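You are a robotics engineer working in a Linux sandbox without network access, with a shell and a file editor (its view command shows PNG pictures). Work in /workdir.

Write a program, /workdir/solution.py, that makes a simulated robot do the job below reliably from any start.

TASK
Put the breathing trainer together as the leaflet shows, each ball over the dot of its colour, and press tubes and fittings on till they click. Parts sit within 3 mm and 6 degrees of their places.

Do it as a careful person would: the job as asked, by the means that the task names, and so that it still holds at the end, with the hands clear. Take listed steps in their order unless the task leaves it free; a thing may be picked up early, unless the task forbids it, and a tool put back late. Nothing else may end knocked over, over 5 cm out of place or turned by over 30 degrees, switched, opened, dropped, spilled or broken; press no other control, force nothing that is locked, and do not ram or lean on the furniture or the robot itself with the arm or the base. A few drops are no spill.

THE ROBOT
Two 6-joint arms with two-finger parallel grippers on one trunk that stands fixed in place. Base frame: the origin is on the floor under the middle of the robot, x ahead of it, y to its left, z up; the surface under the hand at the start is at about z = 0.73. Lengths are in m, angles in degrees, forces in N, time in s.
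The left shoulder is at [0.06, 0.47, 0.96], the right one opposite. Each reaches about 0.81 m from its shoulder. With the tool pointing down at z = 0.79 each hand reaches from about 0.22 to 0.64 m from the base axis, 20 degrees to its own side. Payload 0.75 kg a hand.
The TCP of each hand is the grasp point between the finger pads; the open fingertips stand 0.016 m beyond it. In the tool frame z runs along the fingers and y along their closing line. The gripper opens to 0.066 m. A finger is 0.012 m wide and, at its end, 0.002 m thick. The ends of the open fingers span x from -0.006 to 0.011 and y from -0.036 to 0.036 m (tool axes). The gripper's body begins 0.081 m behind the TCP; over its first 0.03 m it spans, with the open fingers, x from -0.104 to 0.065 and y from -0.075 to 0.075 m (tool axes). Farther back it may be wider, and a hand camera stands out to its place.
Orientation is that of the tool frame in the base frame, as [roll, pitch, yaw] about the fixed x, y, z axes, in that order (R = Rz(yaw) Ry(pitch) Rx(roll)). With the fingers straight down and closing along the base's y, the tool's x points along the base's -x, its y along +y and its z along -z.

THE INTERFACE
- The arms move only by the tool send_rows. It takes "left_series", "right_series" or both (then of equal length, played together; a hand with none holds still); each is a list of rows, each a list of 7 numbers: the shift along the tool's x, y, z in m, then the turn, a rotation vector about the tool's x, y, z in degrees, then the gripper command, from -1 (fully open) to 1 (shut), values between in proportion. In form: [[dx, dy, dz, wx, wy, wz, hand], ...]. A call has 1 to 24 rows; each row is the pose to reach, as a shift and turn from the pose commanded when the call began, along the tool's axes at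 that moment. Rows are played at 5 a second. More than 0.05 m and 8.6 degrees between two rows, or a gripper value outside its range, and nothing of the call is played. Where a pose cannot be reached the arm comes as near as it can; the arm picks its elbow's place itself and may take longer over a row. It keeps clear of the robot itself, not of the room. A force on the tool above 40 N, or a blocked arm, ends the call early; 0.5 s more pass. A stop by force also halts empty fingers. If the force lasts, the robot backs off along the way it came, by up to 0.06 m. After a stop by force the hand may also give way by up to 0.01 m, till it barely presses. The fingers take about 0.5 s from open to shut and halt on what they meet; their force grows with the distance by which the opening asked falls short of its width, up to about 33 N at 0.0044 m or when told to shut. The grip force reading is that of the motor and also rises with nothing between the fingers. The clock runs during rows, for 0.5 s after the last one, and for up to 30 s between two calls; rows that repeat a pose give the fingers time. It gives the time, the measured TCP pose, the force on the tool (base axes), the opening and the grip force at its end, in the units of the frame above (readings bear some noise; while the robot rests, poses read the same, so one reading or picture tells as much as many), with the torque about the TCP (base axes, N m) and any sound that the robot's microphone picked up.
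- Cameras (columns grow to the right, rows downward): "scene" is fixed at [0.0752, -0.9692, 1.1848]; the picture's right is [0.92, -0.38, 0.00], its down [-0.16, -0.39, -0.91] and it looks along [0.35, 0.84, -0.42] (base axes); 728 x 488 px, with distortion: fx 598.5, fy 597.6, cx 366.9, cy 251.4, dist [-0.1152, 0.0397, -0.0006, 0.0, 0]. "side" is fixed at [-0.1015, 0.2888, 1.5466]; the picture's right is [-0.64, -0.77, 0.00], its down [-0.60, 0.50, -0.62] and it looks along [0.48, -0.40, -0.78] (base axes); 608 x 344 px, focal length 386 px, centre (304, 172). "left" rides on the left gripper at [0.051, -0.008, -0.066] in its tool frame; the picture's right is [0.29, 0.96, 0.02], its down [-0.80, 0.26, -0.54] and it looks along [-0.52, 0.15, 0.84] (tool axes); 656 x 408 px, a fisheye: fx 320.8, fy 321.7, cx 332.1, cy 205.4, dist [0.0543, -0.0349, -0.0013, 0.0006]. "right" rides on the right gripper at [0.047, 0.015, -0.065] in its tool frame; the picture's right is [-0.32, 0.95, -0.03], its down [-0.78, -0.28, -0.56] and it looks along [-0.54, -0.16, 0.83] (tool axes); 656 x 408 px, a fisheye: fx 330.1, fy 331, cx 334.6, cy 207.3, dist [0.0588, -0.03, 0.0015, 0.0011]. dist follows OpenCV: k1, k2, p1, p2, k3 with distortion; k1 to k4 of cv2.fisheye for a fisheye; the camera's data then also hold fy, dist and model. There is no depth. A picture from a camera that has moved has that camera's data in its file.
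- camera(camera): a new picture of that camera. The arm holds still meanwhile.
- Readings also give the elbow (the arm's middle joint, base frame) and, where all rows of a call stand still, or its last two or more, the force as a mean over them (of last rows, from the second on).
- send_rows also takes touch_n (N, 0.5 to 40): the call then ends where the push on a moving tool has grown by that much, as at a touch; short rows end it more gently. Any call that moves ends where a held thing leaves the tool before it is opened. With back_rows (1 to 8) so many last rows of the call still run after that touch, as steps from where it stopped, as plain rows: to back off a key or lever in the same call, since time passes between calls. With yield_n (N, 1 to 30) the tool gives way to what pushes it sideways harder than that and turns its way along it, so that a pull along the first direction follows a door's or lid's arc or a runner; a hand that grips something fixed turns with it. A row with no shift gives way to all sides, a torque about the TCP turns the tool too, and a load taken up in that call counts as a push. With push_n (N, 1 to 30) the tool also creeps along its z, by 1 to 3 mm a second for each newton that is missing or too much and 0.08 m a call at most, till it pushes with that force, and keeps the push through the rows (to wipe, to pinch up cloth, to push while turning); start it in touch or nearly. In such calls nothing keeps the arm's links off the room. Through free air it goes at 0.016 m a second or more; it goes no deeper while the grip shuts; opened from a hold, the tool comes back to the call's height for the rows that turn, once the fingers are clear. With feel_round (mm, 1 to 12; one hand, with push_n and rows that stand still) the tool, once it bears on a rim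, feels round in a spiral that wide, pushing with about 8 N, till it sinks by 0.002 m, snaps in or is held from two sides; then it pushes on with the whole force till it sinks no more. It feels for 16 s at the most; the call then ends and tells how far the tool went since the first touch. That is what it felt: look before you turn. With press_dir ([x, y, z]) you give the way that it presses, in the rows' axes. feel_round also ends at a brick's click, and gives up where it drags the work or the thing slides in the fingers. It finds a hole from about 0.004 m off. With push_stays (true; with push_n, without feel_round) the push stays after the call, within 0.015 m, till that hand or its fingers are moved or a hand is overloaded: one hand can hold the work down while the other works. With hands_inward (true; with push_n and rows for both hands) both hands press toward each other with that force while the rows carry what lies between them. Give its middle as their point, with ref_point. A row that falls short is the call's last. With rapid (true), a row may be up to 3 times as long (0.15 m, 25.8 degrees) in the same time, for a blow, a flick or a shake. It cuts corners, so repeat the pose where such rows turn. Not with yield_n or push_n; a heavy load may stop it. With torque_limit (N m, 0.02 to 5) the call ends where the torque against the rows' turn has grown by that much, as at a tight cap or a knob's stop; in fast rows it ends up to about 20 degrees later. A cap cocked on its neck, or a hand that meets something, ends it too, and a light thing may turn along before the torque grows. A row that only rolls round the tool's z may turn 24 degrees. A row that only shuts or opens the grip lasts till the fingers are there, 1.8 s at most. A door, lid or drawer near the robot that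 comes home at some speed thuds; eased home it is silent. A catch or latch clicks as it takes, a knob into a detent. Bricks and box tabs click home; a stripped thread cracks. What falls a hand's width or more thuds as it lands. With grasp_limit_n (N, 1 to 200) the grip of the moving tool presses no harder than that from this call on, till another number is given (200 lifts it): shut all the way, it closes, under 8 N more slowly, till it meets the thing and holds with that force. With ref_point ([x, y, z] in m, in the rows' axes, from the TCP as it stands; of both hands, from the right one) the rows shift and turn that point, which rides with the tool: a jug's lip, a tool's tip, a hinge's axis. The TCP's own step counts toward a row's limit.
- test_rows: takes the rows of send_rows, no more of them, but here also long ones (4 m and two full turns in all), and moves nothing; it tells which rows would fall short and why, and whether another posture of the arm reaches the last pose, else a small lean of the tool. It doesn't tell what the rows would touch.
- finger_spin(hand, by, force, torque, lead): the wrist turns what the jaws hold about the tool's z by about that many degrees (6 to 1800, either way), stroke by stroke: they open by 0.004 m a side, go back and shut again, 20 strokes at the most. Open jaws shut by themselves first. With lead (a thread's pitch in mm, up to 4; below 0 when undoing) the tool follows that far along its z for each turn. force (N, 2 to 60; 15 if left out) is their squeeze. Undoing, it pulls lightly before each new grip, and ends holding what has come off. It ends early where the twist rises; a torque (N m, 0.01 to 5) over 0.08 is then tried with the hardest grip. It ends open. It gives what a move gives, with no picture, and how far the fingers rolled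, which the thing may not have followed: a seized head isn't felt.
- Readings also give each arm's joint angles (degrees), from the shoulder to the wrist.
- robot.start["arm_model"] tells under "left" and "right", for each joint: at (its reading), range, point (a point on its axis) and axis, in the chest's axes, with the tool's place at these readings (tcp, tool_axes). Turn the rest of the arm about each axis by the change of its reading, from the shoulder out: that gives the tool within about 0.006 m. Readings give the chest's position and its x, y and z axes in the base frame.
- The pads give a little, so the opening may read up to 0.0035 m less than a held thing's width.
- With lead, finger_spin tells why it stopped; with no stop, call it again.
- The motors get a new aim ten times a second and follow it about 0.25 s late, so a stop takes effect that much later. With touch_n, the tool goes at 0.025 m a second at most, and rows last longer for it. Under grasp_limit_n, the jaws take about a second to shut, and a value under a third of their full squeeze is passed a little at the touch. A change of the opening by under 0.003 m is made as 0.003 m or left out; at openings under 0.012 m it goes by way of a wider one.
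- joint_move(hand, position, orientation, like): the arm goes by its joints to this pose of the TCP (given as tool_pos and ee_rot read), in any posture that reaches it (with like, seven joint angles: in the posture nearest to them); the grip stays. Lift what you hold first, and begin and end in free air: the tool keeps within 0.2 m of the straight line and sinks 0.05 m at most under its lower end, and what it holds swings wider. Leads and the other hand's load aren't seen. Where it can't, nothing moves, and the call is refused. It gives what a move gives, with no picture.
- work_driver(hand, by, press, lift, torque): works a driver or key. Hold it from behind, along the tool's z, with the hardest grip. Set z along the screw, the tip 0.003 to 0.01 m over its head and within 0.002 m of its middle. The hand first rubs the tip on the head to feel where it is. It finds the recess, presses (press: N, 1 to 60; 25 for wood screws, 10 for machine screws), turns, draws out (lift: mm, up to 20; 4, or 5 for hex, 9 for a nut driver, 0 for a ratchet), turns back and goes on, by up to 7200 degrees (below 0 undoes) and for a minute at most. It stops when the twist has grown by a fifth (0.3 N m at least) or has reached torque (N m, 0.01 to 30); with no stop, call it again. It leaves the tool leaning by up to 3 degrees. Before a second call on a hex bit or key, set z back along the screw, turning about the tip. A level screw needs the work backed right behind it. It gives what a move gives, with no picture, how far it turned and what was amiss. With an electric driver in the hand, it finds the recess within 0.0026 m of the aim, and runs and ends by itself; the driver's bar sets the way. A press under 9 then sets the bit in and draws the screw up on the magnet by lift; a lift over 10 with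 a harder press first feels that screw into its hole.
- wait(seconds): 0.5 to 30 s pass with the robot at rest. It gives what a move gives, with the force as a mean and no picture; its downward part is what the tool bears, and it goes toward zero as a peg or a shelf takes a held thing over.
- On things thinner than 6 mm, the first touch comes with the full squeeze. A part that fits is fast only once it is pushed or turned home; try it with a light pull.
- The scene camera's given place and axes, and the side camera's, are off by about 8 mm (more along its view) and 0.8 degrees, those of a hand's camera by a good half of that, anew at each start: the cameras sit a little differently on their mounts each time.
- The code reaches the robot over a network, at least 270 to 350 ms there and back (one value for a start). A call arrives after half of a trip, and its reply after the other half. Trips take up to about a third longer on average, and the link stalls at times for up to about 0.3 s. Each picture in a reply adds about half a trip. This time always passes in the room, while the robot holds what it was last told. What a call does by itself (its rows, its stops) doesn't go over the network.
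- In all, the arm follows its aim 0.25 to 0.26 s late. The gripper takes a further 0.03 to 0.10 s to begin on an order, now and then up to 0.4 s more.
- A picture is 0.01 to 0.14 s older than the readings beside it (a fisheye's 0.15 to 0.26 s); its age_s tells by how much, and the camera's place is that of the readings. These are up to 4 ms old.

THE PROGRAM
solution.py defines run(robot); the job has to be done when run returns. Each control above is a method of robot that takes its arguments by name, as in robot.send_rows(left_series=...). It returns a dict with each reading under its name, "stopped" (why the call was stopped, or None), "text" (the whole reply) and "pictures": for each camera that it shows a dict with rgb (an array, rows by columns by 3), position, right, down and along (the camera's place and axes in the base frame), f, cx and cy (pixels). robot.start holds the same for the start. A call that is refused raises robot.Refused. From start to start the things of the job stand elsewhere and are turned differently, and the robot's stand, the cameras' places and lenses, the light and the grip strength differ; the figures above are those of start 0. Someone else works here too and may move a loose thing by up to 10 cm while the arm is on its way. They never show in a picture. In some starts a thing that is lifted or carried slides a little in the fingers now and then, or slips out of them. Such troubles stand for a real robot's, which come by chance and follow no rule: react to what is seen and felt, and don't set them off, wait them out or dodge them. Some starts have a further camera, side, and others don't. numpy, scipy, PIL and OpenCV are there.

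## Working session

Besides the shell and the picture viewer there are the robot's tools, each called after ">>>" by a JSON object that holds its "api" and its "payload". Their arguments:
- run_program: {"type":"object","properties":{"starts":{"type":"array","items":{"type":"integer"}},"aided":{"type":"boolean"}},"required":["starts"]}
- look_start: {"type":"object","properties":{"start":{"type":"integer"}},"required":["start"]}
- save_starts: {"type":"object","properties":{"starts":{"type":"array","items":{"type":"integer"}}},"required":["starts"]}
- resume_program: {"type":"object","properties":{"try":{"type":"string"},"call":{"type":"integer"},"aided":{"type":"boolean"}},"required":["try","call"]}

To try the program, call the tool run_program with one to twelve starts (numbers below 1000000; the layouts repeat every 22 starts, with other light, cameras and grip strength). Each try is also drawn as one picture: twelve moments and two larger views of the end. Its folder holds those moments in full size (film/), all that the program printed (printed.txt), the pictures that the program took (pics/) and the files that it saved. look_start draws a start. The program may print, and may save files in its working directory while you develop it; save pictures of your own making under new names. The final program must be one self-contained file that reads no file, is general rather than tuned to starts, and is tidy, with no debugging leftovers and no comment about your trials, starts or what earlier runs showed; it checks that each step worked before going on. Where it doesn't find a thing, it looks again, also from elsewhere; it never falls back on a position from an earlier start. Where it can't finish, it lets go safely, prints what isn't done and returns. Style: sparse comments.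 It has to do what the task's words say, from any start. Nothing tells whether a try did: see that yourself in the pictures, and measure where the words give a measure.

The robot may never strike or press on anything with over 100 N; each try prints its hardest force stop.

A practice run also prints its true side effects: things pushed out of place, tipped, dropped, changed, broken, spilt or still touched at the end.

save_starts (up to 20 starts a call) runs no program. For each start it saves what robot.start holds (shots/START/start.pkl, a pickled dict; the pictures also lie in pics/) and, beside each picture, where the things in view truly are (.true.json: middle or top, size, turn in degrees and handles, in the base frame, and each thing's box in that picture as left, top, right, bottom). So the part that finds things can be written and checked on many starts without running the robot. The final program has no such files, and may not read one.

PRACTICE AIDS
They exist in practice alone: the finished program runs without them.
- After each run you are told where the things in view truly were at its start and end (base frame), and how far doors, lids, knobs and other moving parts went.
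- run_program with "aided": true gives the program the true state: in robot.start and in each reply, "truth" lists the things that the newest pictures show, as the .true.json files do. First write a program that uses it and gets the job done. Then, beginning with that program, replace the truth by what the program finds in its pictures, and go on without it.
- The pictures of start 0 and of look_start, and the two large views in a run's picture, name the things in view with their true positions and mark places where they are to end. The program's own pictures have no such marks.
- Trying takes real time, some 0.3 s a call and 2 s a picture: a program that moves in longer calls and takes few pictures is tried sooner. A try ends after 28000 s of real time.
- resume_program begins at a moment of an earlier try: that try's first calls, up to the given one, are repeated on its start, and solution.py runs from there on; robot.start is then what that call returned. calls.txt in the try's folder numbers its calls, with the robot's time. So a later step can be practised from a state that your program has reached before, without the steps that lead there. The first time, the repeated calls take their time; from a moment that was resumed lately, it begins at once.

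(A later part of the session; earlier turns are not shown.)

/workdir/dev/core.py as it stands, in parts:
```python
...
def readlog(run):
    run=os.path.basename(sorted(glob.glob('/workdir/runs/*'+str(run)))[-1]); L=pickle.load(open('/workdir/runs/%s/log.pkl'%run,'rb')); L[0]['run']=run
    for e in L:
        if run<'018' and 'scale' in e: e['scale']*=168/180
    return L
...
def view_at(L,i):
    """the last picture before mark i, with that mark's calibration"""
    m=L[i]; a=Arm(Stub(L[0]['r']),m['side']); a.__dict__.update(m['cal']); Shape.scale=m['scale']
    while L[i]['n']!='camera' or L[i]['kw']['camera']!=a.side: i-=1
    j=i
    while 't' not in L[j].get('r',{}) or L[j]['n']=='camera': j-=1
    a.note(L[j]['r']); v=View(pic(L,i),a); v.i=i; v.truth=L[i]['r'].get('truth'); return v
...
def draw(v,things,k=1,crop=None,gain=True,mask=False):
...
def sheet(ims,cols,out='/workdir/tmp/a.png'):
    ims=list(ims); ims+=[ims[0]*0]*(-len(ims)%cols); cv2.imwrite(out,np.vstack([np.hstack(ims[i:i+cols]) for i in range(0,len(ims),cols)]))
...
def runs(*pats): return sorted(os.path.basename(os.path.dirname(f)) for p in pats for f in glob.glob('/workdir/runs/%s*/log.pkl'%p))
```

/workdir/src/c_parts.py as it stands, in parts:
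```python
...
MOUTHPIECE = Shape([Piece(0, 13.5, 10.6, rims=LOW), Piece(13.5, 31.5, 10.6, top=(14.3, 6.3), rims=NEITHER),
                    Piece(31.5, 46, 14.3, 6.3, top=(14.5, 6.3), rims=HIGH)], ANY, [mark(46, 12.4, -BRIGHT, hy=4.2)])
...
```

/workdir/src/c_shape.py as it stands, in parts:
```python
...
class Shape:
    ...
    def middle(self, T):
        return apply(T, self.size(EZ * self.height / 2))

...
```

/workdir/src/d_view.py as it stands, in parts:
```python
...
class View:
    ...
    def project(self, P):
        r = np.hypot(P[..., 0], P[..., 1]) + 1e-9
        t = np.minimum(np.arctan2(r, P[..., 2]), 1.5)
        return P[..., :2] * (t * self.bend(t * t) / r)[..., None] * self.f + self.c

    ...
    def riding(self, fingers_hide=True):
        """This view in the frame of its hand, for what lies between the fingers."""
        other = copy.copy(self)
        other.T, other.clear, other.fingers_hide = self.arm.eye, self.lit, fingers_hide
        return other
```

```bash
cd /workdir/dev; cat pk.py; cat core.py | head -120; cat log.py
```

```text
# believed vs true place of the held part relative to the base at each peck
from core import *
np.set_printoptions(precision=1)
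NM={v:k for k,v in KINDS.items()}
for run in sys.argv[2:]:
    L=readlog(run)
    for i in marks(L,'peck','stuck','sunk','let'):
        m=L[i]; sh=shape_of(m['shape']); Shape.scale=m['scale']
        if m['shape'] not in sys.argv[1].split(','): continue
        base=L[max(k for k in marks(L,'joint') if k<i)]['base']; k=i
        while 'r' not in L[k]: k-=1
        tr=L[k]['r']['truth']; b=[t for t in tr if t['name'].endswith('trainer base')]
        if not b: continue
        t=b[0]; B=shift(t['centre'])@turn(2,t['yaw']*DEG); B[2,3]-=t['size'][2]/2
        P=m['pose']@m['held']; c=[t for t in tr if t['name']==NM[sh]]
        if not c: continue
        t=min(c,key=lambda t:norm(sh.middle(P)-t['centre'])); H=base@m['home']
        true=(np.array(t['centre'])-sh.middle(B@m['home']))*1000; bel=(sh.middle(P)-sh.middle(H))*1000
        print(run,i,m['what'],m['k'],m['shape'],'foot',(P-H)[:3,3]*1000,'mid',bel,'true',true,'tilt',P[:2,2]/DEG,min(t['tilt'],180-t['tilt']),'F',m['force'],*(['yaw %.1f %.1f'%(wrap(2*(yaw_of(P)-yaw_of(H)))/2/DEG,wrap(2*(t['yaw']*DEG-yaw_of(B)))/2/DEG)] if sh in(HEAD,MOUTHPIECE) else []))
import pickle,glob,sys,time,os
SRC='/workdir/src/'
for _f in open(SRC+'order.txt').read().split(): exec(compile(open(SRC+_f).read(),SRC+_f,'exec'))
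np.set_printoptions(precision=2,suppress=True,linewidth=200)
class Stub:
    def __init__(s,start): s.start=start
def readlog(run):
    run=os.path.basename(sorted(glob.glob('/workdir/runs/*'+str(run)))[-1]); L=pickle.load(open('/workdir/runs/%s/log.pkl'%run,'rb')); L[0]['run']=run
    for e in L:
        if run<'018' and 'scale' in e: e['scale']*=168/180
    return L
def pic(L,i):
    s=L[i]['kw']['camera']; p=L[i]['r']['pictures'][s]
    return dict(p,rgb=cv2.imread('/workdir/runs/%s/%s'%(L[0]['run'],p['rgb']))[...,::-1].copy()) if isinstance(p['rgb'],str) else p
def shape_of(n): return BALLS.get(n) or globals()[n]
def view_at(L,i):
    """the last picture before mark i, with that mark's calibration"""
    m=L[i]; a=Arm(Stub(L[0]['r']),m['side']); a.__dict__.update(m['cal']); Shape.scale=m['scale']
    while L[i]['n']!='camera' or L[i]['kw']['camera']!=a.side: i-=1
    j=i
    while 't' not in L[j].get('r',{}) or L[j]['n']=='camera': j-=1
    a.note(L[j]['r']); v=View(pic(L,i),a); v.i=i; v.truth=L[i]['r'].get('truth'); return v
def load(run):
    L=readlog(run); rb=Stub(L[0]['r']); arms={s:Arm(rb,s) for s in('left','right')}; views=[]; tag=None
    for s,a in arms.items(): v=View(rb.start['pictures'][s],a); v.tag='start'; v.truth=rb.start.get('truth'); v.i=0; views.append(v)
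    for i,e in enumerate(L[1:]):
        if e['n']=='mark': tag=e['what']
        elif 't' in e.get('r',{}):
            for a in arms.values(): a.note(e['r'])
        elif e['n']=='camera' and e['kw']['camera'] in arms:
            s=e['kw']['camera']; v=View(pic(L,i+1),arms[s]); v.tag=tag; v.truth=e['r'].get('truth'); v.i=i+1; views.append(v)
    return arms,views,L
def draw(v,things,k=1,crop=None,gain=True,mask=False):
    im=v.rgb[...,::-1].astype('f'); im=np.clip(im*(230/np.percentile(im,98) if gain else 1),0,255).astype('u1')
    if mask: im[v.clear==0]=im[v.clear==0]//2+np.array([60,0,0],'u1')
    im=cv2.resize(im,None,fx=k,fy=k,interpolation=cv2.INTER_CUBIC); c=None
    for shape,T in things:
        P,X,step,con=outline(v,shape,T); o,w,seen=measure(v,X,step,con,2); uv=(v.project(X)+.5)*k-.5; c=uv.mean(0) if c is None else c
        for u,o,w,s in zip(uv,o,w,seen):
            if s: cv2.circle(im,tuple(int(round(a)) for a in u),0 if k<2 else 1,(0,255,255) if w>0 and abs(o)<1 else (0,0,255),-1)
    if crop: im=cv2.getRectSubPix(im,(crop,crop) if np.isscalar(crop) else crop,tuple(float(round(a)) for a in c))
    return im
def sheet(ims,cols,out='/workdir/tmp/a.png'):
    ims=list(ims); ims+=[ims[0]*0]*(-len(ims)%cols); cv2.imwrite(out,np.vstack([np.hstack(ims[i:i+cols]) for i in range(0,len(ims),cols)]))
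def prepared(run,n=99):
    arms,views,L=load(run); A=list(arms.values()); f='/workdir/runs/%s/cal.pkl'%run
    if os.path.exists(f):
        st,table,B,Shape.scale=pickle.load(open(f,'rb'))
        for a,d in zip(A,st): a.__dict__.update(d)
    else:
        Shape.scale=0.965
        for a in A: find_eye(a,[v for v in views if v.arm is a and v.gap>.064][:6])
        for v in views: v.place()
        S=[]
        for v in views[:n]:
            q=sight_base(v,.73)
            if q: S.append(Sighting(v,q))
        table,B=calibrate(A,S); print(run,[int(s.epoch) for s in S],B[:3,3],Shape.scale)
        pickle.dump(([{k:a.__dict__[k] for k in('eye','offset','flex','root','tip')} for a in A],table,B,Shape.scale),open(f,'wb'))
    for v in views: v.place()
    return arms,views,L,table,B
KINDS={'ball seat':SEAT,'clear tube':TUBE,'red ball':BALLS['red'],'yellow ball':BALLS['yellow'],'green ball':BALLS['green'],'trainer head':HEAD,'round filter':FILTER,'ribbed neck':NECK,'flat mouthpiece':MOUTHPIECE}
def truths(L,name):
    out=[]
    for e in L:
        for t in e.get('r',{}).get('truth') or []:
            if t['name']==name and not any(norm(np.subtract(t['centre'],o['centre']))<.004 for o in out): out.append(t)
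    return out
def mark_(*a,**k): pass
_SH={'B0':BOARDS[0],'B1':BOARDS[1],'U0':UNSEEN[0][0],'U1':UNSEEN[1][0]}
def shape_of(n): return BALLS.get(n) or _SH.get(n) or globals()[n]
def name_of(shape): return next((k for k,v in [*_SH.items(),*BALLS.items(),*globals().items()] if v is shape and k not in('shape','sh','s')),None)
def job_at(L,i):
    """a Job in the state of mark i (survey or attempt)"""
    m=L[i]; j=Job(Stub(L[0]['r'])); Shape.scale,j.table,j.base=m['scale'],m['table'],m['base']
    for k in m['things']: j.__dict__[k]=[(shape_of(s),T) for s,T in m['things'][k]]
    k=i
    while 't' not in L[k].get('r',{}) or L[k]['n']=='camera': k-=1
    for a,d in zip(j.arms,m['arms']): a.note(L[k]['r']); a.__dict__.update(d); a.held=a.held and (shape_of(a.held[0]),a.held[1])
    return j
def views_in(L,j,lo,hi):
    out=[]
    for i in range(lo,hi):
        e=L[i]
        if e['n']=='camera' and e['kw']['camera'] in('left','right'):
            a=j.arms[e['kw']['camera']=='right']; v=View(pic(L,i),a); v.i=v.index=i; v.truth=e['r'].get('truth'); out.append(v)
        elif 't' in e.get('r',{}):
            for a in j.arms: a.note(e['r'])
    return out
def marks(L,*what): return [i for i,e in enumerate(L) if e['n']=='mark' and e['what'] in what]
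def mm(p): return '(%s)'%','.join('%.0f'%(1000*a) for a in p)
def told(sh,T): return '%s%s t%d y%d'%(name_of(sh),mm(sh.middle(T)),angle_between(T[:3,2],EZ)/DEG,(yaw_of(T) if T[2,2]>.7 else np.arctan2(T[1,2],T[0,2]))/DEG)
def surveys(): return sorted(os.path.basename(os.path.dirname(f)) for f in glob.glob('/workdir/runs/*/log.pkl') if '/009_' in f or os.path.basename(os.path.dirname(f))>'018')
def survey_of(run):
    """views, table, base, fixtures, log up to the survey's end"""
    if run<'018':
        arms,views,L,table,B=prepared(run); return views,table,B,find_fixtures([v.without([(BASE,B)]) for v in views],table),L
    L=readlog(run); k=marks(L,'survey')
    if not k or k[0]<20: return None
    j=job_at(L,k[0]); return views_in(L,j,1,k[0]),j.table,j.base,j.fixtures,L[:k[0]]
NM={v:k for k,v in KINDS.items()}; NM[BASE]='breathing trainer base'
def true_at(L,i,shape,p):
    while 'r' not in L[i]: i-=1
    c=[t for t in L[i]['r'].get('truth') or [] if t['name']==NM[shape]]
    return min(c,key=lambda t:norm(p-t['centre'])) if c else None
def gauge(L):
    """rigid move from the calibrated frame to the true one"""
    A,B=[],[]
    for i in marks(L,'sight','base'):
        m=L[i]; sh=shape_of(m['shape']); Shape.scale=m['scale']; p=sh.middle(m['T'])+(HEAD.size(4.9)*EZ if sh is HEAD else 0)*0; t=true_at(L,i,sh,p)
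        if t and m['score']>.4 and norm(p-t['centre'])<.012: A.append(p); B.append(t['centre'])
    if not A: return np.eye(4)
    A,B=np.array(A),np.array(B); c=shift(A.mean(0))
    x=least_squares(lambda x:np.r_[(apply(c@from_twist(x)@inv(c),A)-B).ravel()*1000,x[3:]/.01],np.zeros(6),loss='soft_l1').x
    return c@from_twist(x)@inv(c)
def runs(*pats): return sorted(os.path.basename(os.path.dirname(f)) for p in pats for f in glob.glob('/workdir/runs/%s*/log.pkl'%p))

import os as _os, pickle as _pk, time as _time, traceback as _tb
np.set_printoptions(precision=2, suppress=True, linewidth=200)
LOG = []; STATE = globals().get("STATE", {}); _LAST = [0]
def name_of(shape):
    return next((k for k, v in [*globals().items(), *BALLS.items(), ('B0', BOARDS[0]), ('B1', BOARDS[1]), ('U0', UNSEEN[0][0]), ('U1', UNSEEN[1][0])] if v is shape), None)
def shape_of(n): return {'B0': BOARDS[0], 'B1': BOARDS[1], 'U0': UNSEEN[0][0], 'U1': UNSEEN[1][0], **BALLS, **globals()}[n]
class Logged:
    def __init__(s, r): s._r = r; s.start = dict(r.start, **STATE.get("start", {})); s.Refused = r.Refused; LOG.append(dict(n='start', kw={}, r=dict(s.start))); s.truth = r.start.get('truth')
    def __getattr__(s, n):
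        def call(**kw):
            if len(LOG) > 3200: raise KeyError('too long')
            try: r = getattr(s._r, n)(**kw)
            except s.Refused as e:
                LOG.append(dict(n=n, kw=kw, refused=str(e))); raise
            LOG.append(dict(n=n, kw=kw, r=dict(r)))
            if r.get('pictures'):
                _os.makedirs('mine', exist_ok=True); LOG[-1]['r']['pictures'] = {}; _LAST[0] = len(LOG) - 1
                for k, p in r['pictures'].items():
                    f = 'mine/%04d_%s.png' % (len(LOG) - 1, k); cv2.imwrite(f, np.ascontiguousarray(p['rgb'][..., ::-1])); LOG[-1]['r']['pictures'][k] = dict(p, rgb=f)
            if r.get('truth'): s.truth = r['truth']
            return r
        return call
_vi = View.__init__
def _vinit(s, *a): _vi(s, *a); s.index = _LAST[0]
View.__init__ = _vinit
_names = lambda things: [(name_of(s), T) for s, T in things]
_ARM = ('eye', 'offset', 'flex', 'root', 'tip', 'heading', 'friction', 'doubt', 'jaw', 'command', 'clicks')
def mark_(n, **kw):
    if 'shape' in kw: kw['shape'] = name_of(kw['shape'])
    for k in ('loose', 'fitted'):
        if k in kw: kw[k] = _names(kw[k])
    if 'arm' in kw:
        a = kw.pop('arm'); kw.update(side=a.side, pose=a.pose(), gap=a.gap, cal={k: a.__dict__[k] for k in _ARM[:5]}, command=a.command.copy(), q=a.q.copy(), held=a.held and a.held[1], force=a.force)
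    if 'job' in kw:
        j = kw.pop('job'); kw.update(table=j.table, base=j.base, things={k: _names(j.__dict__[k]) for k in ('fixtures', 'loose', 'fitted')},
            arms=[copy.deepcopy(dict({k: a.__dict__[k] for k in _ARM}, held=a.held and _names([a.held])[0])) for a in j.arms])
    if kw.get('problem') is not None:
        kw['where'] = [f.name for f in _tb.extract_tb(kw['problem'].__traceback__)][1:]; kw['problem'] = str(kw['problem'])
    LOG.append(dict(n='mark', what=n, scale=Shape.scale, **kw))
    if n == 'attempt':
        dump()
        if STATE.get('name') == kw['name'] and kw['attempt'] < STATE['attempt']: raise Trouble('resumed')
def dump(): _pk.dump(LOG, open('log.pkl', 'wb'))
if STATE:
    def _survey(j):
        Shape.scale, j.table, j.base = STATE['scale'], STATE['table'], STATE['base']
        for k in ('fixtures', 'loose'): j.__dict__[k] = [(shape_of(s), T) for s, T in STATE['things'][k]]
        for a, d in zip(j.arms, STATE['arms']): a.__dict__.update(d); a.held = a.held and (shape_of(a.held[0]), a.held[1])
        j.settled = j.awkward(j.base); return list(COLOURS)
    Job.prepare = _survey; _fit = Job.fit
    def _fit2(j, step):
        k = len(j.fitted) - len(STATE['things']['fitted'])
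        if 0 <= k < STATE.get('count', 99): _fit(j, step)
    Job.fit = _fit2
_run = run
def run(robot):
    try: _run(Logged(robot))
    except Exception: _tb.print_exc(limit=-3)
    dump()
```

```bash
cd /workdir/dev; python pk.py MOUTHPIECE $(python -c "
from core import *
print(*runs('021','022','025','026'))") 2>&1 | grep -v ' peck ' | cut -c1-200 | sed 's/MOUTHPIECE//; s/_start/:/; s/  */ /g' | awk '{print}' | head -90
```

```text
022:239 841 sunk 0 foot [-1.7 0.1 4.6] mid [-1.6 0. 4.6] true [0.1 1.3 5.8] tilt [ 0.7 -0.6] 3 F [-5.5 -3.8 12.3] yaw 0.1 2.0
022:239 849 let 0 foot [-2.3 -0.4 0.2] mid [-2.2 -0.2 0.2] true [0.1 1.3 0.8] tilt [ 0.4 -0. ] 3 F [ 0.3 -0.4 1.9] yaw 0.1 2.0
022:242 1059 sunk 0 foot [0.6 0.3 2.9] mid [0.7 0. 2.9] true [ 0.6 -0.2 2.3] tilt [ 0.2 -0.7] 0 F [-3.1 -2.9 10.8] yaw 0.2 1.0
022:242 1065 let 0 foot [0.5 0.2 0.2] mid [ 0.5 -0. 0.2] true [ 0.6 -0.2 0.3] tilt [-0. -0.6] 0 F [-0.1 0.2 2.8] yaw 0.3 1.0
022:245 1045 sunk 0 foot [ 0.4 -2. 4. ] mid [ 0.3 -1.7 4. ] true [0.4 0.4 5.3] tilt [-0.1 0.9] 1 F [-3.8 -5.2 10.4] yaw 0.1 1.0
022:245 1053 let 0 foot [-0.2 -2.6 -1. ] mid [-0. -2.3 -1. ] true [0.4 0.4 0.3] tilt [0.5 0.8] 1 F [-0.9 -1.9 0.8] yaw -0.0 1.0
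022:248 814 sunk 0 foot [0.5 0.6 5.4] mid [0.4 0.4 5.4] true [-0.4 0.6 6.1] tilt [-0.4 -0.2] 0 F [-4.7 -4.9 10.3] yaw 0.1 0.0
022:248 824 let 0 foot [ 0.3 0. -1.7] mid [ 0.1 0.3 -1.7] true [-0.4 0.6 1.1] tilt [-0.8 0.8] 2 F [-1.9 0. 0.7] yaw 0.2 0.0
022:249 1278 sunk 0 foot [0.2 0.4 4.9] mid [0.4 0.1 4.9] true [ 1.1 -0.4 5.4] tilt [ 0.6 -1. ] 1 F [-3.8 -3.9 15.4] yaw 0.1 1.0
022:249 1288 let 0 foot [ 0.1 -0. 0.2] mid [ 0.2 -0.3 0.2] true [0.2 0.5 0.4] tilt [ 0.3 -0.7] 1 F [-0.5 1.1 2.9] yaw 0.1 0.0
022:251 839 sunk 0 foot [0.7 0.5 6. ] mid [0.6 0.3 6. ] true [ 0.5 -0.4 6.3] tilt [-0.1 -0.8] 1 F [-5.9 -4.5 8.6] yaw 0.0 -1.0
022:251 849 let 0 foot [ 0.6 0.2 -2. ] mid [ 0.6 0.3 -2. ] true [-0.5 -0.4 0.3] tilt [-0.1 0. ] 1 F [-0.1 -0.6 3.2] yaw -0.2 -2.0
022:252 831 sunk 0 foot [ 0.7 -1.9 5. ] mid [ 0.5 -1.8 5. ] true [0.4 1.2 6.3] tilt [-0.6 0.2] 1 F [-2.5 -2.2 10.1] yaw 0.1 2.0
022:252 841 let 0 foot [ 0.5 -2.5 -0.3] mid [ 0.4 -2.4 -0.3] true [0.4 1.2 0.3] tilt [-0.3 0.1] 1 F [ 0. -2. 3.6] yaw -0.2 2.0
022:254 929 sunk 0 foot [0.1 0.6 3.8] mid [0.4 0.3 3.8] true [0.4 0.6 4.3] tilt [ 0.8 -0.9] 1 F [-5. -4.2 14.5] yaw 0.1 0.0
022:254 939 let 0 foot [-0.2 0.1 1.1] mid [ 0.2 -0. 1.1] true [0.4 0.6 1.3] tilt [ 1.1 -0.5] 1 F [-2.5 -0.3 4.3] yaw -0.0 0.0
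022:255 903 sunk 0 foot [ 0.3 -0.1 4.8] mid [ 0.4 -0.4 4.8] true [0.1 1. 6.1] tilt [ 0.5 -0.6] 1 F [-4.7 -3.2 10.1] yaw 0.2 1.0
022:255 913 let 0 foot [-0.2 -1.2 -1.9] mid [ 0. -1.2 -1.9] true [ 0.1 -0. 1.1] tilt [0.6 0.1] 1 F [-0.3 -0.3 1.7] yaw 0.1 2.0
025:253 910 sunk 0 foot [0.9 0.4 5.4] mid [0.9 0.2 5.4] true [ 1.2 -0.5 5.4] tilt [ 0.1 -0.8] 1 F [-2.6 -4. 10.5] yaw -0.1 1.0
025:253 922 let 0 foot [ 0.9 0. -2.5] mid [ 0.8 0. -2.5] true [0.2 0.5 0.4] tilt [-0.2 -0.1] 1 F [-3. 0.2 1.3] yaw -0.1 1.0
025:258 1099 sunk 0 foot [ 1.7 -2.5 5.2] mid [ 1.5 -2.3 5.2] true [0.6 0.7 6.9] tilt [-0.4 0.5] 1 F [-2.5 -4.6 8.4] yaw -0.3 3.0
025:258 1111 let 0 foot [ 1.8 -3.1 -1.3] mid [ 1.7 -2.7 -1.3] true [-0.5 0.7 -0.1] tilt [-0.1 1. ] 0 F [-0.4 0. 2.8] yaw -0.1 2.0
025:260 1034 sunk 0 foot [ 0.9 -0.8 6.3] mid [ 0.8 -0.6 6.3] true [ 0.6 -0.1 6.4] tilt [0.1 0.3] 0 F [-3.3 -4. 9.6] yaw 0.2 1.0
025:260 1046 let 0 foot [ 0.5 -0.5 0.3] mid [ 0.7 -0.2 0.3] true [ 0.6 -0.1 0.4] tilt [0.8 0.6] 1 F [-1.5 -3.3 2.9] yaw 0.4 1.0
025:263 859 sunk 0 foot [1.2 0.6 6.2] mid [1.3 0.3 6.2] true [ 0.6 -0.6 6.4] tilt [ 0.2 -0.7] 1 F [-2.3 -1.1 8.4] yaw -0.0 1.0
025:263 871 let 0 foot [ 1.5 0.1 -1.6] mid [ 1.6 -0.1 -1.6] true [ 1.6 -0.6 0.4] tilt [ 0.2 -0.5] 0 F [-6.2 -2.6 3. ] yaw -0.1 1.0
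025:265 801 sunk 0 foot [0.9 0.6 5.6] mid [0.9 0.2 5.6] true [-0.4 0.4 6. ] tilt [-0.2 -1. ] 0 F [-1.3 -2.4 8.6] yaw 0.0 0.0
025:265 813 let 0 foot [0.8 0.2 0.8] mid [ 0.7 -0. 0.8] true [-0.4 0.4 1. ] tilt [-0.6 -0.6] 0 F [-1.7 -0.4 2. ] yaw 0.2 0.0
025:266 937 sunk 0 foot [ 0.4 -0.1 4. ] mid [ 0.5 -0.4 4. ] true [-0.5 -0.1 5.5] tilt [ 0.2 -0.5] 1 F [-2. -2.8 9. ] yaw 0.1 0.0
025:266 943 let 0 foot [ 0.4 -0.1 1.1] mid [ 0.4 -0.2 1.1] true [-0.5 -0.1 2.5] tilt [ 0.1 -0.1] 0 F [-2.2 -1.1 2.2] yaw 0.0 0.0
025:268 892 sunk 0 foot [0.8 0.4 4.7] mid [0.9 0.2 4.7] true [0. 0.6 6.1] tilt [ 0.3 -0.8] 0 F [-2.1 -1.1 7.9] yaw -0.1 -1.0
025:268 900 let 0 foot [ 0.4 -0.2 -0.4] mid [ 0.6 -0.3 -0.4] true [ 0. -0.4 1.1] tilt [ 0.5 -0.4] 0 F [-1.1 0.3 2.2] yaw -0.1 -1.0
026:256 863 sunk 0 foot [0.7 1.2 4.4] mid [0.7 1. 4.4] true [0. 0.8 6.3] tilt [-0.4 -0.6] 0 F [-2.9 -2.8 8.9] yaw -0.1 0.0
026:256 871 let 0 foot [ 0.4 0.7 -0.9] mid [ 0.4 0.6 -0.9] true [0. 0.8 1.3] tilt [-0.2 -0.2] 0 F [-2.3 -1.8 3.2] yaw 0.1 0.0
026:259 819 stuck 0 foot [-0.2 -1.5 6.3] mid [ 0.1 -1.6 6.3] true [0. 0.9 7. ] tilt [ 1. -0.7] 0 F [-1.3 -4.4 9.2] yaw -0.2 -27.0
026:261 848 sunk 0 foot [0.5 0.3 4.8] mid [0.6 0. 4.8] true [0.4 0.3 5.5] tilt [ 0.4 -0.8] 1 F [-5.2 -4.1 12.6] yaw 0.2 0.0
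026:261 858 let 0 foot [ 0.2 -0.4 -1.3] mid [ 0.3 -0.4 -1.3] true [0.4 0.3 0.5] tilt [ 0.4 -0. ] 0 F [-1.4 -0.5 5.4] yaw 0.1 0.0
026:262 866 sunk 0 foot [0.4 0.8 3.5] mid [0.5 0.7 3.5] true [-0.4 2. 5.1] tilt [ 0.4 -0. ] 4 F [-1.5 1.1 8.1] yaw -0.1 0.0
026:262 876 let 0 foot [ 0.2 0.5 -1.6] mid [ 0.4 0.5 -1.6] true [-0.4 2. 1.1] tilt [0.5 0.3] 4 F [-0.9 -1. 3. ] yaw 0.1 -1.0
026:264 891 sunk 0 foot [1. 0.4 3.7] mid [1. 0.1 3.7] true [0.1 0.3 4.2] tilt [-0.1 -0.9] 1 F [-2.4 -1.7 14.5] yaw -0.1 0.0
026:264 899 let 0 foot [ 1. 0.3 -0.4] mid [ 0.9 0.2 -0.4] true [0.1 0.3 0.2] tilt [-0.2 -0.3] 0 F [-0.4 -1. 2.6] yaw 0.0 -1.0
026:267 883 sunk 0 foot [ 1.7 -0.8 4.6] mid [ 1.4 -0.7 4.6] true [-0.5 0.3 5.2] tilt [-0.7 0.4] 1 F [-2.1 -2.6 9.1] yaw 0.4 0.0
026:267 893 let 0 foot [ 0.9 -1.9 -0.5] mid [ 0.9 -1.8 -0.5] true [-0.5 -0.7 1.2] tilt [0. 0.3] 2 F [-0.7 -1.5 1.8] yaw 0.1 -1.0
026:269 941 sunk 0 foot [-0.9 -1.3 3.5] mid [-0.6 -1.5 3.5] true [0.7 0.1 5.2] tilt [ 0.4 -0.7] 0 F [ 0.4 -5.3 11. ] yaw -0.2 3.0
026:269 949 let 0 foot [-1. -2.2 -0.4] mid [-0.8 -2.2 -0.4] true [-0.3 0.1 1.2] tilt [ 0.3 -0.4] 0 F [-1.5 -1.5 2.7] yaw 0.0 3.0
026:270 866 sunk 0 foot [0.4 0.5 5. ] mid [0.5 0.3 5. ] true [1.4 0.4 6.1] tilt [ 0. -0.5] 0 F [-5.3 -4.9 12. ] yaw -0.1 1.0
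026:270 878 let 0 foot [ 0.2 -0.4 -3. ] mid [ 0.2 -0.3 -3. ] true [0.4 0.4 2.1] tilt [-0.2 0.2] 2 F [-0.7 -0.7 3.5] yaw -0.0 0.0
026:272 899 sunk 0 foot [1.8 1.5 5.8] mid [1.3 1.4 5.8] true [1.8 1.9 5.4] tilt [-1.5 -0.2] 5 F [-0.5 -2.2 9.8] yaw -0.0 1.0
026:272 909 let 0 foot [0.3 1.2 1.2] mid [0.1 1.3 1.2] true [0.8 1.9 1.4] tilt [-0.7 0.4] 4 F [-1.6 -3.1 3.7] yaw 0.3 1.0
026:279 883 sunk 0 foot [0.7 0.3 4.9] mid [0.9 0. 4.9] true [0.5 0.3 5.6] tilt [ 0.2 -0.9] 1 F [-1.8 -2.5 10.3] yaw -0.4 0.0
026:279 895 let 0 foot [ 0.6 -0.6 -0.2] mid [ 0.6 -0.7 -0.2] true [-0.5 0.3 0.6] tilt [-0.1 -0.4] 0 F [-1.6 0. 2.5] yaw -0.2 0.0
```

```bash
cd /workdir/dev; python rep.py 026_start259 marks,truth,calls 755 800 | cut -c1-200; cat ../src/c_parts.py; cat hv.py
```

```text
755   TRUTH send_rows neck(371,-79,832) t0 y-100
755    send_rows r (343,-74,840) gap 20.8 [-0.1 -1.1  2.6] 
756   TRUTH send_rows neck(370,-79,826) t1 y-100
756    send_rows r (342,-74,834) gap 20.8 [-0.7 -0.4  3.2] 
757    send_rows r (343,-74,833) gap 20.8 [-3.9 -4.9  8.8] 
758 sunk 0 NECK [1.1 0.7 0.6] lean 80
759    send_rows r (343,-74,833) gap 20.8 [-1.4 -3.5 12.6] 
760 force 9 [-1.4 -3.5 12.6] [-0.1  0.  -0.1] 0
761    send_rows r (343,-74,833) gap 20.8 [-1.4 -1.9 14.6] 
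762 force 16 [-1.4 -1.9 14.6] [ 0.   0.  -0.1] 0
763    send_rows r (343,-74,832) gap 20.8 [-3.  -3.8 18.7] snap
764 force 22 [-3.  -3.8 18.7] [ 0.1 -0.  -1.1] 1
765    send_rows r (343,-74,832) gap 20.8 [-2.4 -3.   4.3] 
766 let 0 NECK [ 0.7  0.4 -0.5] lean 80
767    send_rows r (343,-74,831) gap 34.8 [-0.7 -0.5  2.1] 
768    send_rows r (345,-74,900) gap 34.8 [ 1.9  2.9 -3.5] 
769 attempt mouthpiece 0 None 
770 choose 1.4
771    joint_move l (380,534,1089) gap 66.0 [3.1 0.5 2. ] 
772    joint_move r (346,-71,950) gap 34.8 [ 2.   2.  -3.5] 
773    joint_move r (367,-254,824) gap 34.8 [-4.  -2.3  1. ] 
774    send_rows r (367,-254,825) gap 65.8 [-3.9 -3.4  0.6] 
777 sight r MOUTHPIECE 0.63 52.0 [-0.4  0.2  0.7] [-0.1  0.2  1.4] MOUTHPIECE(338,-264,745) t90 y39
778    send_rows r (367,-254,825) gap 43.8 [-2.6 -2.5  1.2] 
779    joint_move r (338,-270,786) gap 43.8 [0.3 1.  0.7] 
782 sight r MOUTHPIECE 0.55 50.0 [ 0.2 -0.2 -0.3] [ 0.1  0.6 -1.6] MOUTHPIECE(338,-264,745) t90 y38
783    send_rows r (337,-270,773) gap 43.8 [-2.6 -2.5  2.5] 
784    send_rows r (338,-269,755) gap 43.8 [-2.3 -2.1  2.3] 
785 down [-0.   0.9 -0.1] lean 30
786    send_rows r (338,-269,755) gap 20.4 [-3.4 -2.   1.9] 
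787 shut 20.4
788   TRUTH send_rows mouthpiece(337,-266,787) t92 y129
788    send_rows r (338,-269,796) gap 20.4 [-0.1 -0.5 -2.4] 
791 held r MOUTHPIECE 0.55 0.55 [0.4 0.  0.1] [ 0.7 -0.5  0.5] 
792   TRUTH send_rows mouthpiece(355,-149,896) t55 y160
792    send_rows r (356,-159,893) gap 20.4 [ 0.5  0.5 -1.3] 
793    joint_move r (356,-159,893) gap 20.4 [ 0.8  0.3 -2.1] 
794   TRUTH send_rows mouthpiece(370,-78,921) t2 y-163
794    send_rows r (370,-82,905) gap 20.4 [-4.6 -2.4  0. ] 
795    joint_move r (370,-82,905) gap 20.4 [-4.6 -3.8  0.4] 
798 held r MOUTHPIECE 0.51 0.48 [ 0.4  0.4 -0.7] [1.9 0.6 1.1] 
799 base r BASE 0.56 261.0 [ 0.3  0.1 -0.4] [0.6 0.2 0.4] 
800 joint r MOUTHPIECE [-0.3  0.2  0. ] [-0.4 -0.6  0.1] 8/12


PLATE, POST_AT, SPIGOT_AT = 16, (-68.6, 20), (-60.5, -28.4)
COLLARS = [(20.1 + 46.4 * k, 20) for k in (-1, 0, 1)]
DOTS = [(x, -17.3) for x, _ in COLLARS]
LOW, HIGH, NEITHER = (True, False), (False, True), (False, False)


def mark(z, hx, contrast, facing=1, **shape):
    return Piece(z, z + facing * 0.1, hx, **shape), contrast * facing


BASE = Shape([Piece(0, PLATE, 90, 48.8, corner=14), Piece(PLATE, 116.7, 11, at=POST_AT, rims=HIGH),
              Piece(PLATE, 21.5, 11.5, at=SPIGOT_AT, rims=HIGH), Piece(21.5, 34.8, 7.8, at=SPIGOT_AT, rims=HIGH),
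              *[Piece(PLATE, 27.8, 21.1, at=at, rims=HIGH) for at in COLLARS]], BLUE,
             [*[mark(PLATE, 7.85, DOT, at=at) for at in DOTS],
              *[mark(PLATE, 20.35, LABEL, hy=18.35, corner=0, at=(x, -25.4)) for x, _ in DOTS],
              *[mark(27.8, 18.1, -BRIGHT, at=at) for at in COLLARS], mark(116.7, 7, -BRIGHT, at=POST_AT)], inner=None)
SEAT = Shape([Piece(0, 22, 13.5)], ANY, [mark(22, 6.5, ANY), mark(20, 4.5, -BRIGHT)])
TUBE = Tube([Piece(0, 100, 17)], FLANK, bands=[(Piece(z, z + 3.7, 17), ANY) for z in (0, 96.3)])
TUBE_CORE = Shape([Piece(1, 99, 14.5)], TINT, inner=None)
BALLS = {name: Ball([Piece(0, 24, 12)], contrast) for name, contrast in COLOURS.items()}
HEAD = Shape([Piece(9.8, 24, 87, 20.8, corner=14)], BLUE)
LETTERING = [("BREATHE", -65, -6), ("IN", -2, 10), ("SLOWLY", 14, 65)]
FILTER = Shape([Piece(0, 11.5, 11.5, rims=LOW), Piece(11.5, 14.2, 19, top=(22, 22), rims=LOW), Piece(14.2, 23.4, 22, rims=LOW),
                Piece(23.4, 26.2, 22, top=(19, 19)), Piece(26.2, 36.2, 7.3, rims=NEITHER),
                Piece(36.2, 38, 7.3, top=(6, 6), rims=HIGH)], ANY, [mark(38, 6, -2 * BRIGHT)],
               [(Piece(16.3, 21.4, 22), TEAL), (Piece(26.2, 36.2, 7.3), -2 * BRIGHT)], inner=None)
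NECK = Shape([Piece(0, 13, 11.4, rims=LOW), Piece(13, 59, 11, rims=HIGH), Piece(59, 67, 6, rims=NEITHER),
              Piece(67, 69, 6, top=(4.7, 4.7), rims=HIGH)], TEAL, inner=None)
MOUTHPIECE = Shape([Piece(0, 13.5, 10.6, rims=LOW), Piece(13.5, 31.5, 10.6, top=(14.3, 6.3), rims=NEITHER),
                    Piece(31.5, 46, 14.3, 6.3, top=(14.5, 6.3), rims=HIGH)], ANY, [mark(46, 12.4, -BRIGHT, hy=4.2)])

SHEET = Piece(0, 6, 135, 100, corner=11, rims=HIGH)
BOARDS = [Shape([SHEET, *[Piece(6, z, r, at=(x, y)) for x, r, z in ((91, 14, 14), (-91, 9, 10)) for y in (-67, 0, 67)]],
                np.array([0.6, 0, 0.4]) / 0.3),
          Shape([SHEET, *[Piece(6, 13, 8, at=(-60, y)) for y in (-67, 0, 67)]], np.array([-1, 0, 0.3]) / 0.3)]
OTHER_KIT = Shape([Piece(0, 30, 110, 100, corner=0, at=(140, -290))], ANY, scale=1.0)
LEAFLET = Shape([Piece(-3, 0, 210, 148.5, corner=0, rims=HIGH)], BLUE * 2,
                [mark(0, 62, BLUE, hy=33, corner=10, at=(98, -103))], scale=1.0)

# Where a part is gripped: its axis, the heights along it, how far the fingertips pass it, and its width there.
Hold = namedtuple("Hold", "at heights depth width")
HOLDS = {BASE: Hold(POST_AT, [100], 7, 22), SEAT: Hold((0, 0), [18.5], 3.5, 27), TUBE: Hold((0, 0), [76, 88, 62], 8, 34),
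         HEAD: Hold((0, 0), [17], 5, 42), FILTER: Hold((0, 0), [20], 4.5, 44), NECK: Hold((0, 0), [37, 48, 26], 5, 22),
         MOUTHPIECE: Hold((0, 0), [35, 9], 3.5, 28), **{ball: Hold((0, 0), [12], 4.5, 24) for ball in BALLS.values()}}
# python hv.py p|d RUN:MARK...  zoomed held views
from core import *
ims=[]
for a in sys.argv[2:]:
    r,i=a.split(':'); L=readlog(r); i=int(i); m=L[i]; v=view_at(L,i).riding(); sh=shape_of(m['shape'])
    im=draw(v,[(sh,m['T'])] if sys.argv[1]=='d' else [],2); ims.append(cv2.getRectSubPix(im,(400,500),(680.,390.)))
    P=m['pose']@m['T']; print(a,'tilt',P[:3,2]/DEG)
sheet(ims,4)
```

```bash
cd /workdir/dev; cat > t52.py <<'E'
from core import *
L=readlog('026_start259'); ims=[]
for i in (777,782,791,798):
    m=L[i]; v=view_at(L,i); 
    if m['what']=='held': v=v.riding()
    a=draw(v,[(MOUTHPIECE,m['T'])],3,360)
    c=(v.project(MOUTHPIECE.middle(m['T'])[None])[0]+.5)*3
    ims+=[cv2.getRectSubPix(draw(v,[],3),(360,360),tuple(map(float,c))),a]
sheet(ims[::2]+ims[1::2],4)
E
python t52.py
```

```text
(no output)
```

View /workdir/tmp/a.png

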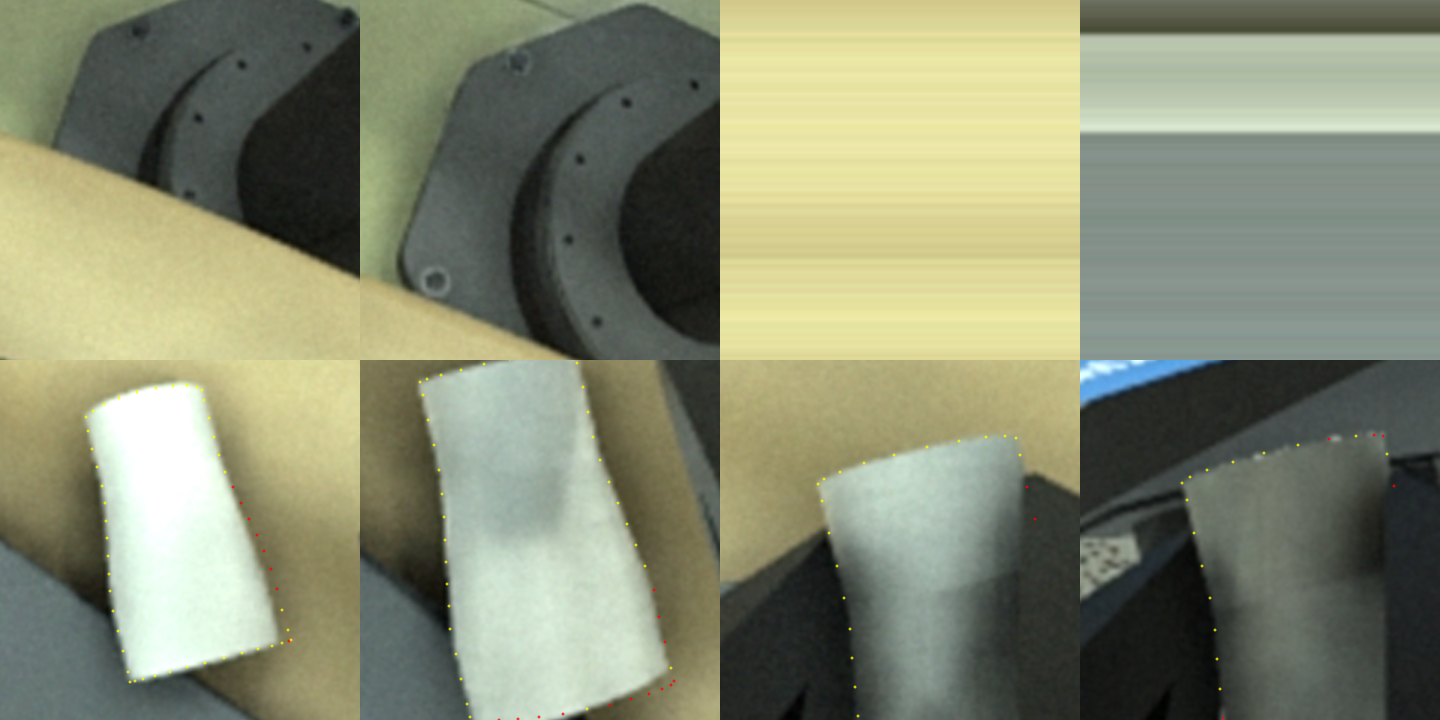

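```bash
cd /workdir; cat src/h_plan.py
```

```text
# ---------------------------------------------------------------- planning

STAND = Shape([Piece(740, 835, 400, 900, corner=0, at=(-214, 0)),
               *[Piece(835, 912, 104, 95, corner=55, at=(60, y)) for y in (-470, 470)],
               *[Piece(912, 1000, 56, at=(60, y)) for y in (-470, 470)]], ANY, scale=1.0), np.eye(4)
UNSEEN = [(Shape([Piece(0, 855, 900, corner=0)], ANY, scale=1.0), np.eye(4)),
          (Shape([Piece(-50, 0, 170, 900, corner=0)], ANY, scale=1.0), shift(0.58, 0, 0.87) @ turn(1, -60 * DEG))]
OTHER_HAND = Shape([Piece(-85, 0, 34, 68, corner=0, top=(8, 38)), Piece(-155, -70, 95, 80, corner=30, at=(-24, 0)),
                    Piece(-260, -150, 42)], ANY, scale=1.0)
FOREARM = Shape([Piece(0, 300, 45)], ANY, scale=1.0)
PALM = np.array([*[(x, y, -101, 22) for x in (-17, 9) for y in (-60, -30, 0, 30, 60)],
                 *[(x, y, z, r) for x, z, r in ((51, -85, 18), (-90, -122, 23), (-98, -138, 23)) for y in (-10, 10)],
                 (35, 0, -105, 20), (-58, 0, -128, 26), *[(-4, 0, -z, 35) for z in (135, 175, 215, 245)]]) * MM
SIGHT = np.array([0, -0.27, 1])
LIFTS = np.array([0, 12, 35, 70]) * MM


def soft(x, hard, easy):
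    """A cost that is zero from `easy` up, one at `hard`, and endless below."""
    return np.where(x >= hard, np.clip((easy - x) / (easy - hard), 0, 1) ** 2, np.inf)


def strain(q):
    """Cost of a posture near a joint limit, a stretched elbow or a straight wrist."""
    limits = soft(np.minimum(q - JOINT_LOW, JOINT_HIGH - q), 4 * DEG, 16 * DEG).sum(-1)
    wrist = np.abs(q[..., 4])
    return (limits + soft(q[..., 2], 36 * DEG, 62 * DEG) + soft(wrist, 10 * DEG, 30 * DEG)
            + soft(-wrist, -102 * DEG, -92 * DEG) + soft(-np.abs(q[..., 3]), -np.pi, -0.5))


def hand_spheres(gap):
    fingers = []
    for depth in (0, 6, 13, 21, 30, 40, 52, 62, 72, 85):
        x0, x1, *ys = (np.interp(depth, list(FINGER), column) for column in np.transpose(list(FINGER.values())))
        fingers += [(x * MM, side * (gap / 2 + y * MM), -depth * MM, 0)
                    for x in np.linspace(x0, x1, 2 + int((x1 - x0) / 14)) for y in ys for side in (1, -1)]
    return np.r_[fingers, PALM]


def part_spheres(shape, T):
    P = [(p.low + (p.high - p.low) * u)[::2] for p in shape.pieces for u in np.linspace(0, 1, 2 + int(np.ptp(p.z) / 20))]
    sole = shape.pieces[0]
    P = np.concatenate(P + [sole.low[::2] * [1, u, 1] for u in np.arange(0, 0.9, 14 / sole.half[0, 1])])
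    return np.c_[apply(T, shape.size(P)), np.zeros(len(P))]


class Space:
    """The table and the things that a hand has to keep off."""

    def __init__(self, table, things):
        self.table, self.things = table, [STAND, *things]

    def clearance(self, T, spheres, far=40 * MM):
        P = apply(T.reshape(-1, 4, 4), spheres[:, :3])
        r = np.broadcast_to(spheres[:, 3], P.shape[:2])
        d = np.minimum(P[..., 2] - r - self.table, far)
        for shape, pose in self.things:
            box = apply(pose, shape.size(shape.corners))
            low, high = box.min(0) - far, box.max(0) + far
            near = P[..., 2] - r < high[2]
            for k in (0, 1):
                near &= (P[..., k] + r > low[k]) & (P[..., k] - r < high[k])
            d[near] = np.minimum(d[near], shape.distance(apply(inv(pose), P[near])) - r[near])
        return d.min(1).reshape(T.shape[:-2])

    def descent(self, arm, T, spheres, lifts=LIFTS):
        """Cost of coming straight down to each pose, and the posture at the bottom."""
        path = shift(np.outer(lifts, EZ))[:, None] @ T.reshape(-1, 4, 4)
        Q = arm.postures(path)
        cost = strain(Q).max(0) + soft(-np.abs(np.diff(Q, axis=0)).max((0, -1)), -40 * DEG, -20 * DEG)
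        q, cost = Q[0, np.arange(len(cost)), cost.argmin(1)], cost.min(1)
        for lifted in path:
            ok = np.isfinite(cost)
            cost[ok] += soft(self.clearance(lifted[ok], spheres, 10 * MM), 0, 7 * MM) * 1.5
        return cost.reshape(T.shape[:-2]), q.reshape(*T.shape[:-2], 6)

    def hidden(self, eyes, point):
        """From 0 to 1, how nearly something stands between each eye and the point."""
        rays = point + unit(eyes - point)[:, None] * np.arange(0.03, 0.2, 0.012)[:, None]
        return np.clip(1 - self.clearance(shift(rays), np.zeros((1, 4))).min(1) / (10 * MM), 0, 1)

    def viewpoint(self, arm, point, distances, dislike):
        """A posture that has the point in the clear part of the hand's picture, or None; `dislike` rates camera places."""
        round_, lean, far = (a.ravel() for a in np.meshgrid(np.arange(0, 360, 20) * DEG, np.arange(3, 65, 10) * DEG, distances))
        eyes = shift(point) @ turn(2, round_) @ turn(1, np.pi + lean) @ shift(np.outer(far, -EZ))
        sight = along(arm.eye[:3, 3], arm.eye[:3, :3] @ SIGHT, EX)
        T = eyes[:, None] @ turn(2, np.arange(0, 360, 20) * DEG) @ inv(sight)
        Q = arm.postures(T)
        cost = strain(Q) + np.nan_to_num(0.1 * np.abs(Q - arm.q).sum(-1) + 0.3 * np.abs(Q[..., 5]))
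        cost += dislike(eyes[:, :3, 3])[:, None, None]
        ok = np.isfinite(cost).any(-1)
        cost[ok] += soft(self.clearance(T[ok], hand_spheres(WIDEST)), 20 * MM, 35 * MM)[:, None]
        for _ in range(4):
            best = np.unravel_index(cost.argmin(), cost.shape)
            if np.isfinite(cost[best]) and self.route(arm, Q[best]):
                return Q[best]
            cost[np.abs(Q - Q[best])[..., :3].max(-1) < 20 * DEG] = np.inf
        return None

    def passable(self, arm, route, spheres):
        path = np.concatenate([np.linspace(a, b, int(np.abs(b - a).max() / (2 * DEG)) + 2) for a, b in zip(route, route[1:])])
        T = arm.pose(path)
        room = self.clearance(T, spheres)
        gone = np.r_[0, np.cumsum(norm(np.diff(T[:, :3, 3], axis=0), axis=1))]
        wanted = np.minimum(room[0] + 0.15 * gone, room[-1] + 0.15 * (gone[-1] - gone))
        return (room > np.minimum(wanted - 4 * MM, 22 * MM)).all()

    def route(self, arm, goal):
        """Postures to pass through on the way to the goal, or None."""
        spheres = np.r_[hand_spheres(arm.gap), part_spheres(*arm.held)] if arm.held else hand_spheres(arm.gap)
        start, up = arm.q, -np.eye(6)[1] * DEG
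        options = [[]]
        for a in (6, 12, 20, 30):
            options += [[(start + goal) / 2 + 1.5 * a * up], [goal + a * up], [start + a * up]]
            options += [[start + a * up, goal + b * up] for b in (6, 12, 20, 30)]
        options += [[q + u * (arm.rest - q) for q in (start, goal)] for u in (0.25, 0.5, 0.9)]
        dice = np.random.default_rng(0)
        for _ in range(150):
            options.append([q + dice.normal(size=6) * [5, 8, 10, 15, 15, 15] * DEG + 15 * up for q in (start, goal)])
        for vias in options:
            if all(np.isfinite(strain(q)) for q in vias) and self.passable(arm, [start, *vias, goal], spheres):
                return [*vias, goal]
        return None


def grips(shape, upright, makeshift):
    """Hand poses on a part, by height and tilt along the first axis and by turn along the second, and a cost for each row.

    Makeshift grips are shallow, from any side, and may be askew.
    """
    hold = HOLDS[shape]
    tilts = np.arange(-50, 51, 10) if upright else np.r_[np.arange(-110, -29, 10), np.arange(30, 111, 10)]
    spins, skews, depth = {HEAD: [0, 180], MOUTHPIECE: [0, 90, 180, 270]}.get(shape, range(0, 360, 15)), [0], hold.depth
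    if makeshift and shape is not HEAD:
        tilts, spins, skews, depth = range(-150, 151, 15), range(0, 360, 6), [-36, -18, 0, 18, 36], min(depth, 4)
    rank, tilt, skew = (a.ravel() for a in np.meshgrid(range(len(hold.heights)), np.radians(tilts), np.radians(skews)))
    G = shift(shape.size(np.outer(np.take(hold.heights, rank), EZ))) @ turn(0, skew) @ turn(1, np.pi + tilt)
    G = shift(shape.size([*hold.at, 0])) @ turn(2, np.radians(spins)) @ G[:, None] @ shift(0, 0, depth * MM)
    return G, 0.37 * tilt ** 2 + 0.2 * rank ** 2 + 10 * skew ** 2


def likenesses(shape):
    """The turns of a part that leave it looking the same."""
    if shape in (HEAD, BASE):
        return np.eye(4)[None]
    spins = turn(2, np.arange(0, 360, 180 if shape is MOUTHPIECE else 15) * DEG)
    if isinstance(shape, Ball):
        middle = shift(shape.middle(np.eye(4)))
        return (middle @ spins[:, None] @ turn(1, np.arange(-60, 61, 15) * DEG) @ inv(middle)).reshape(-1, 4, 4)
    return spins
```

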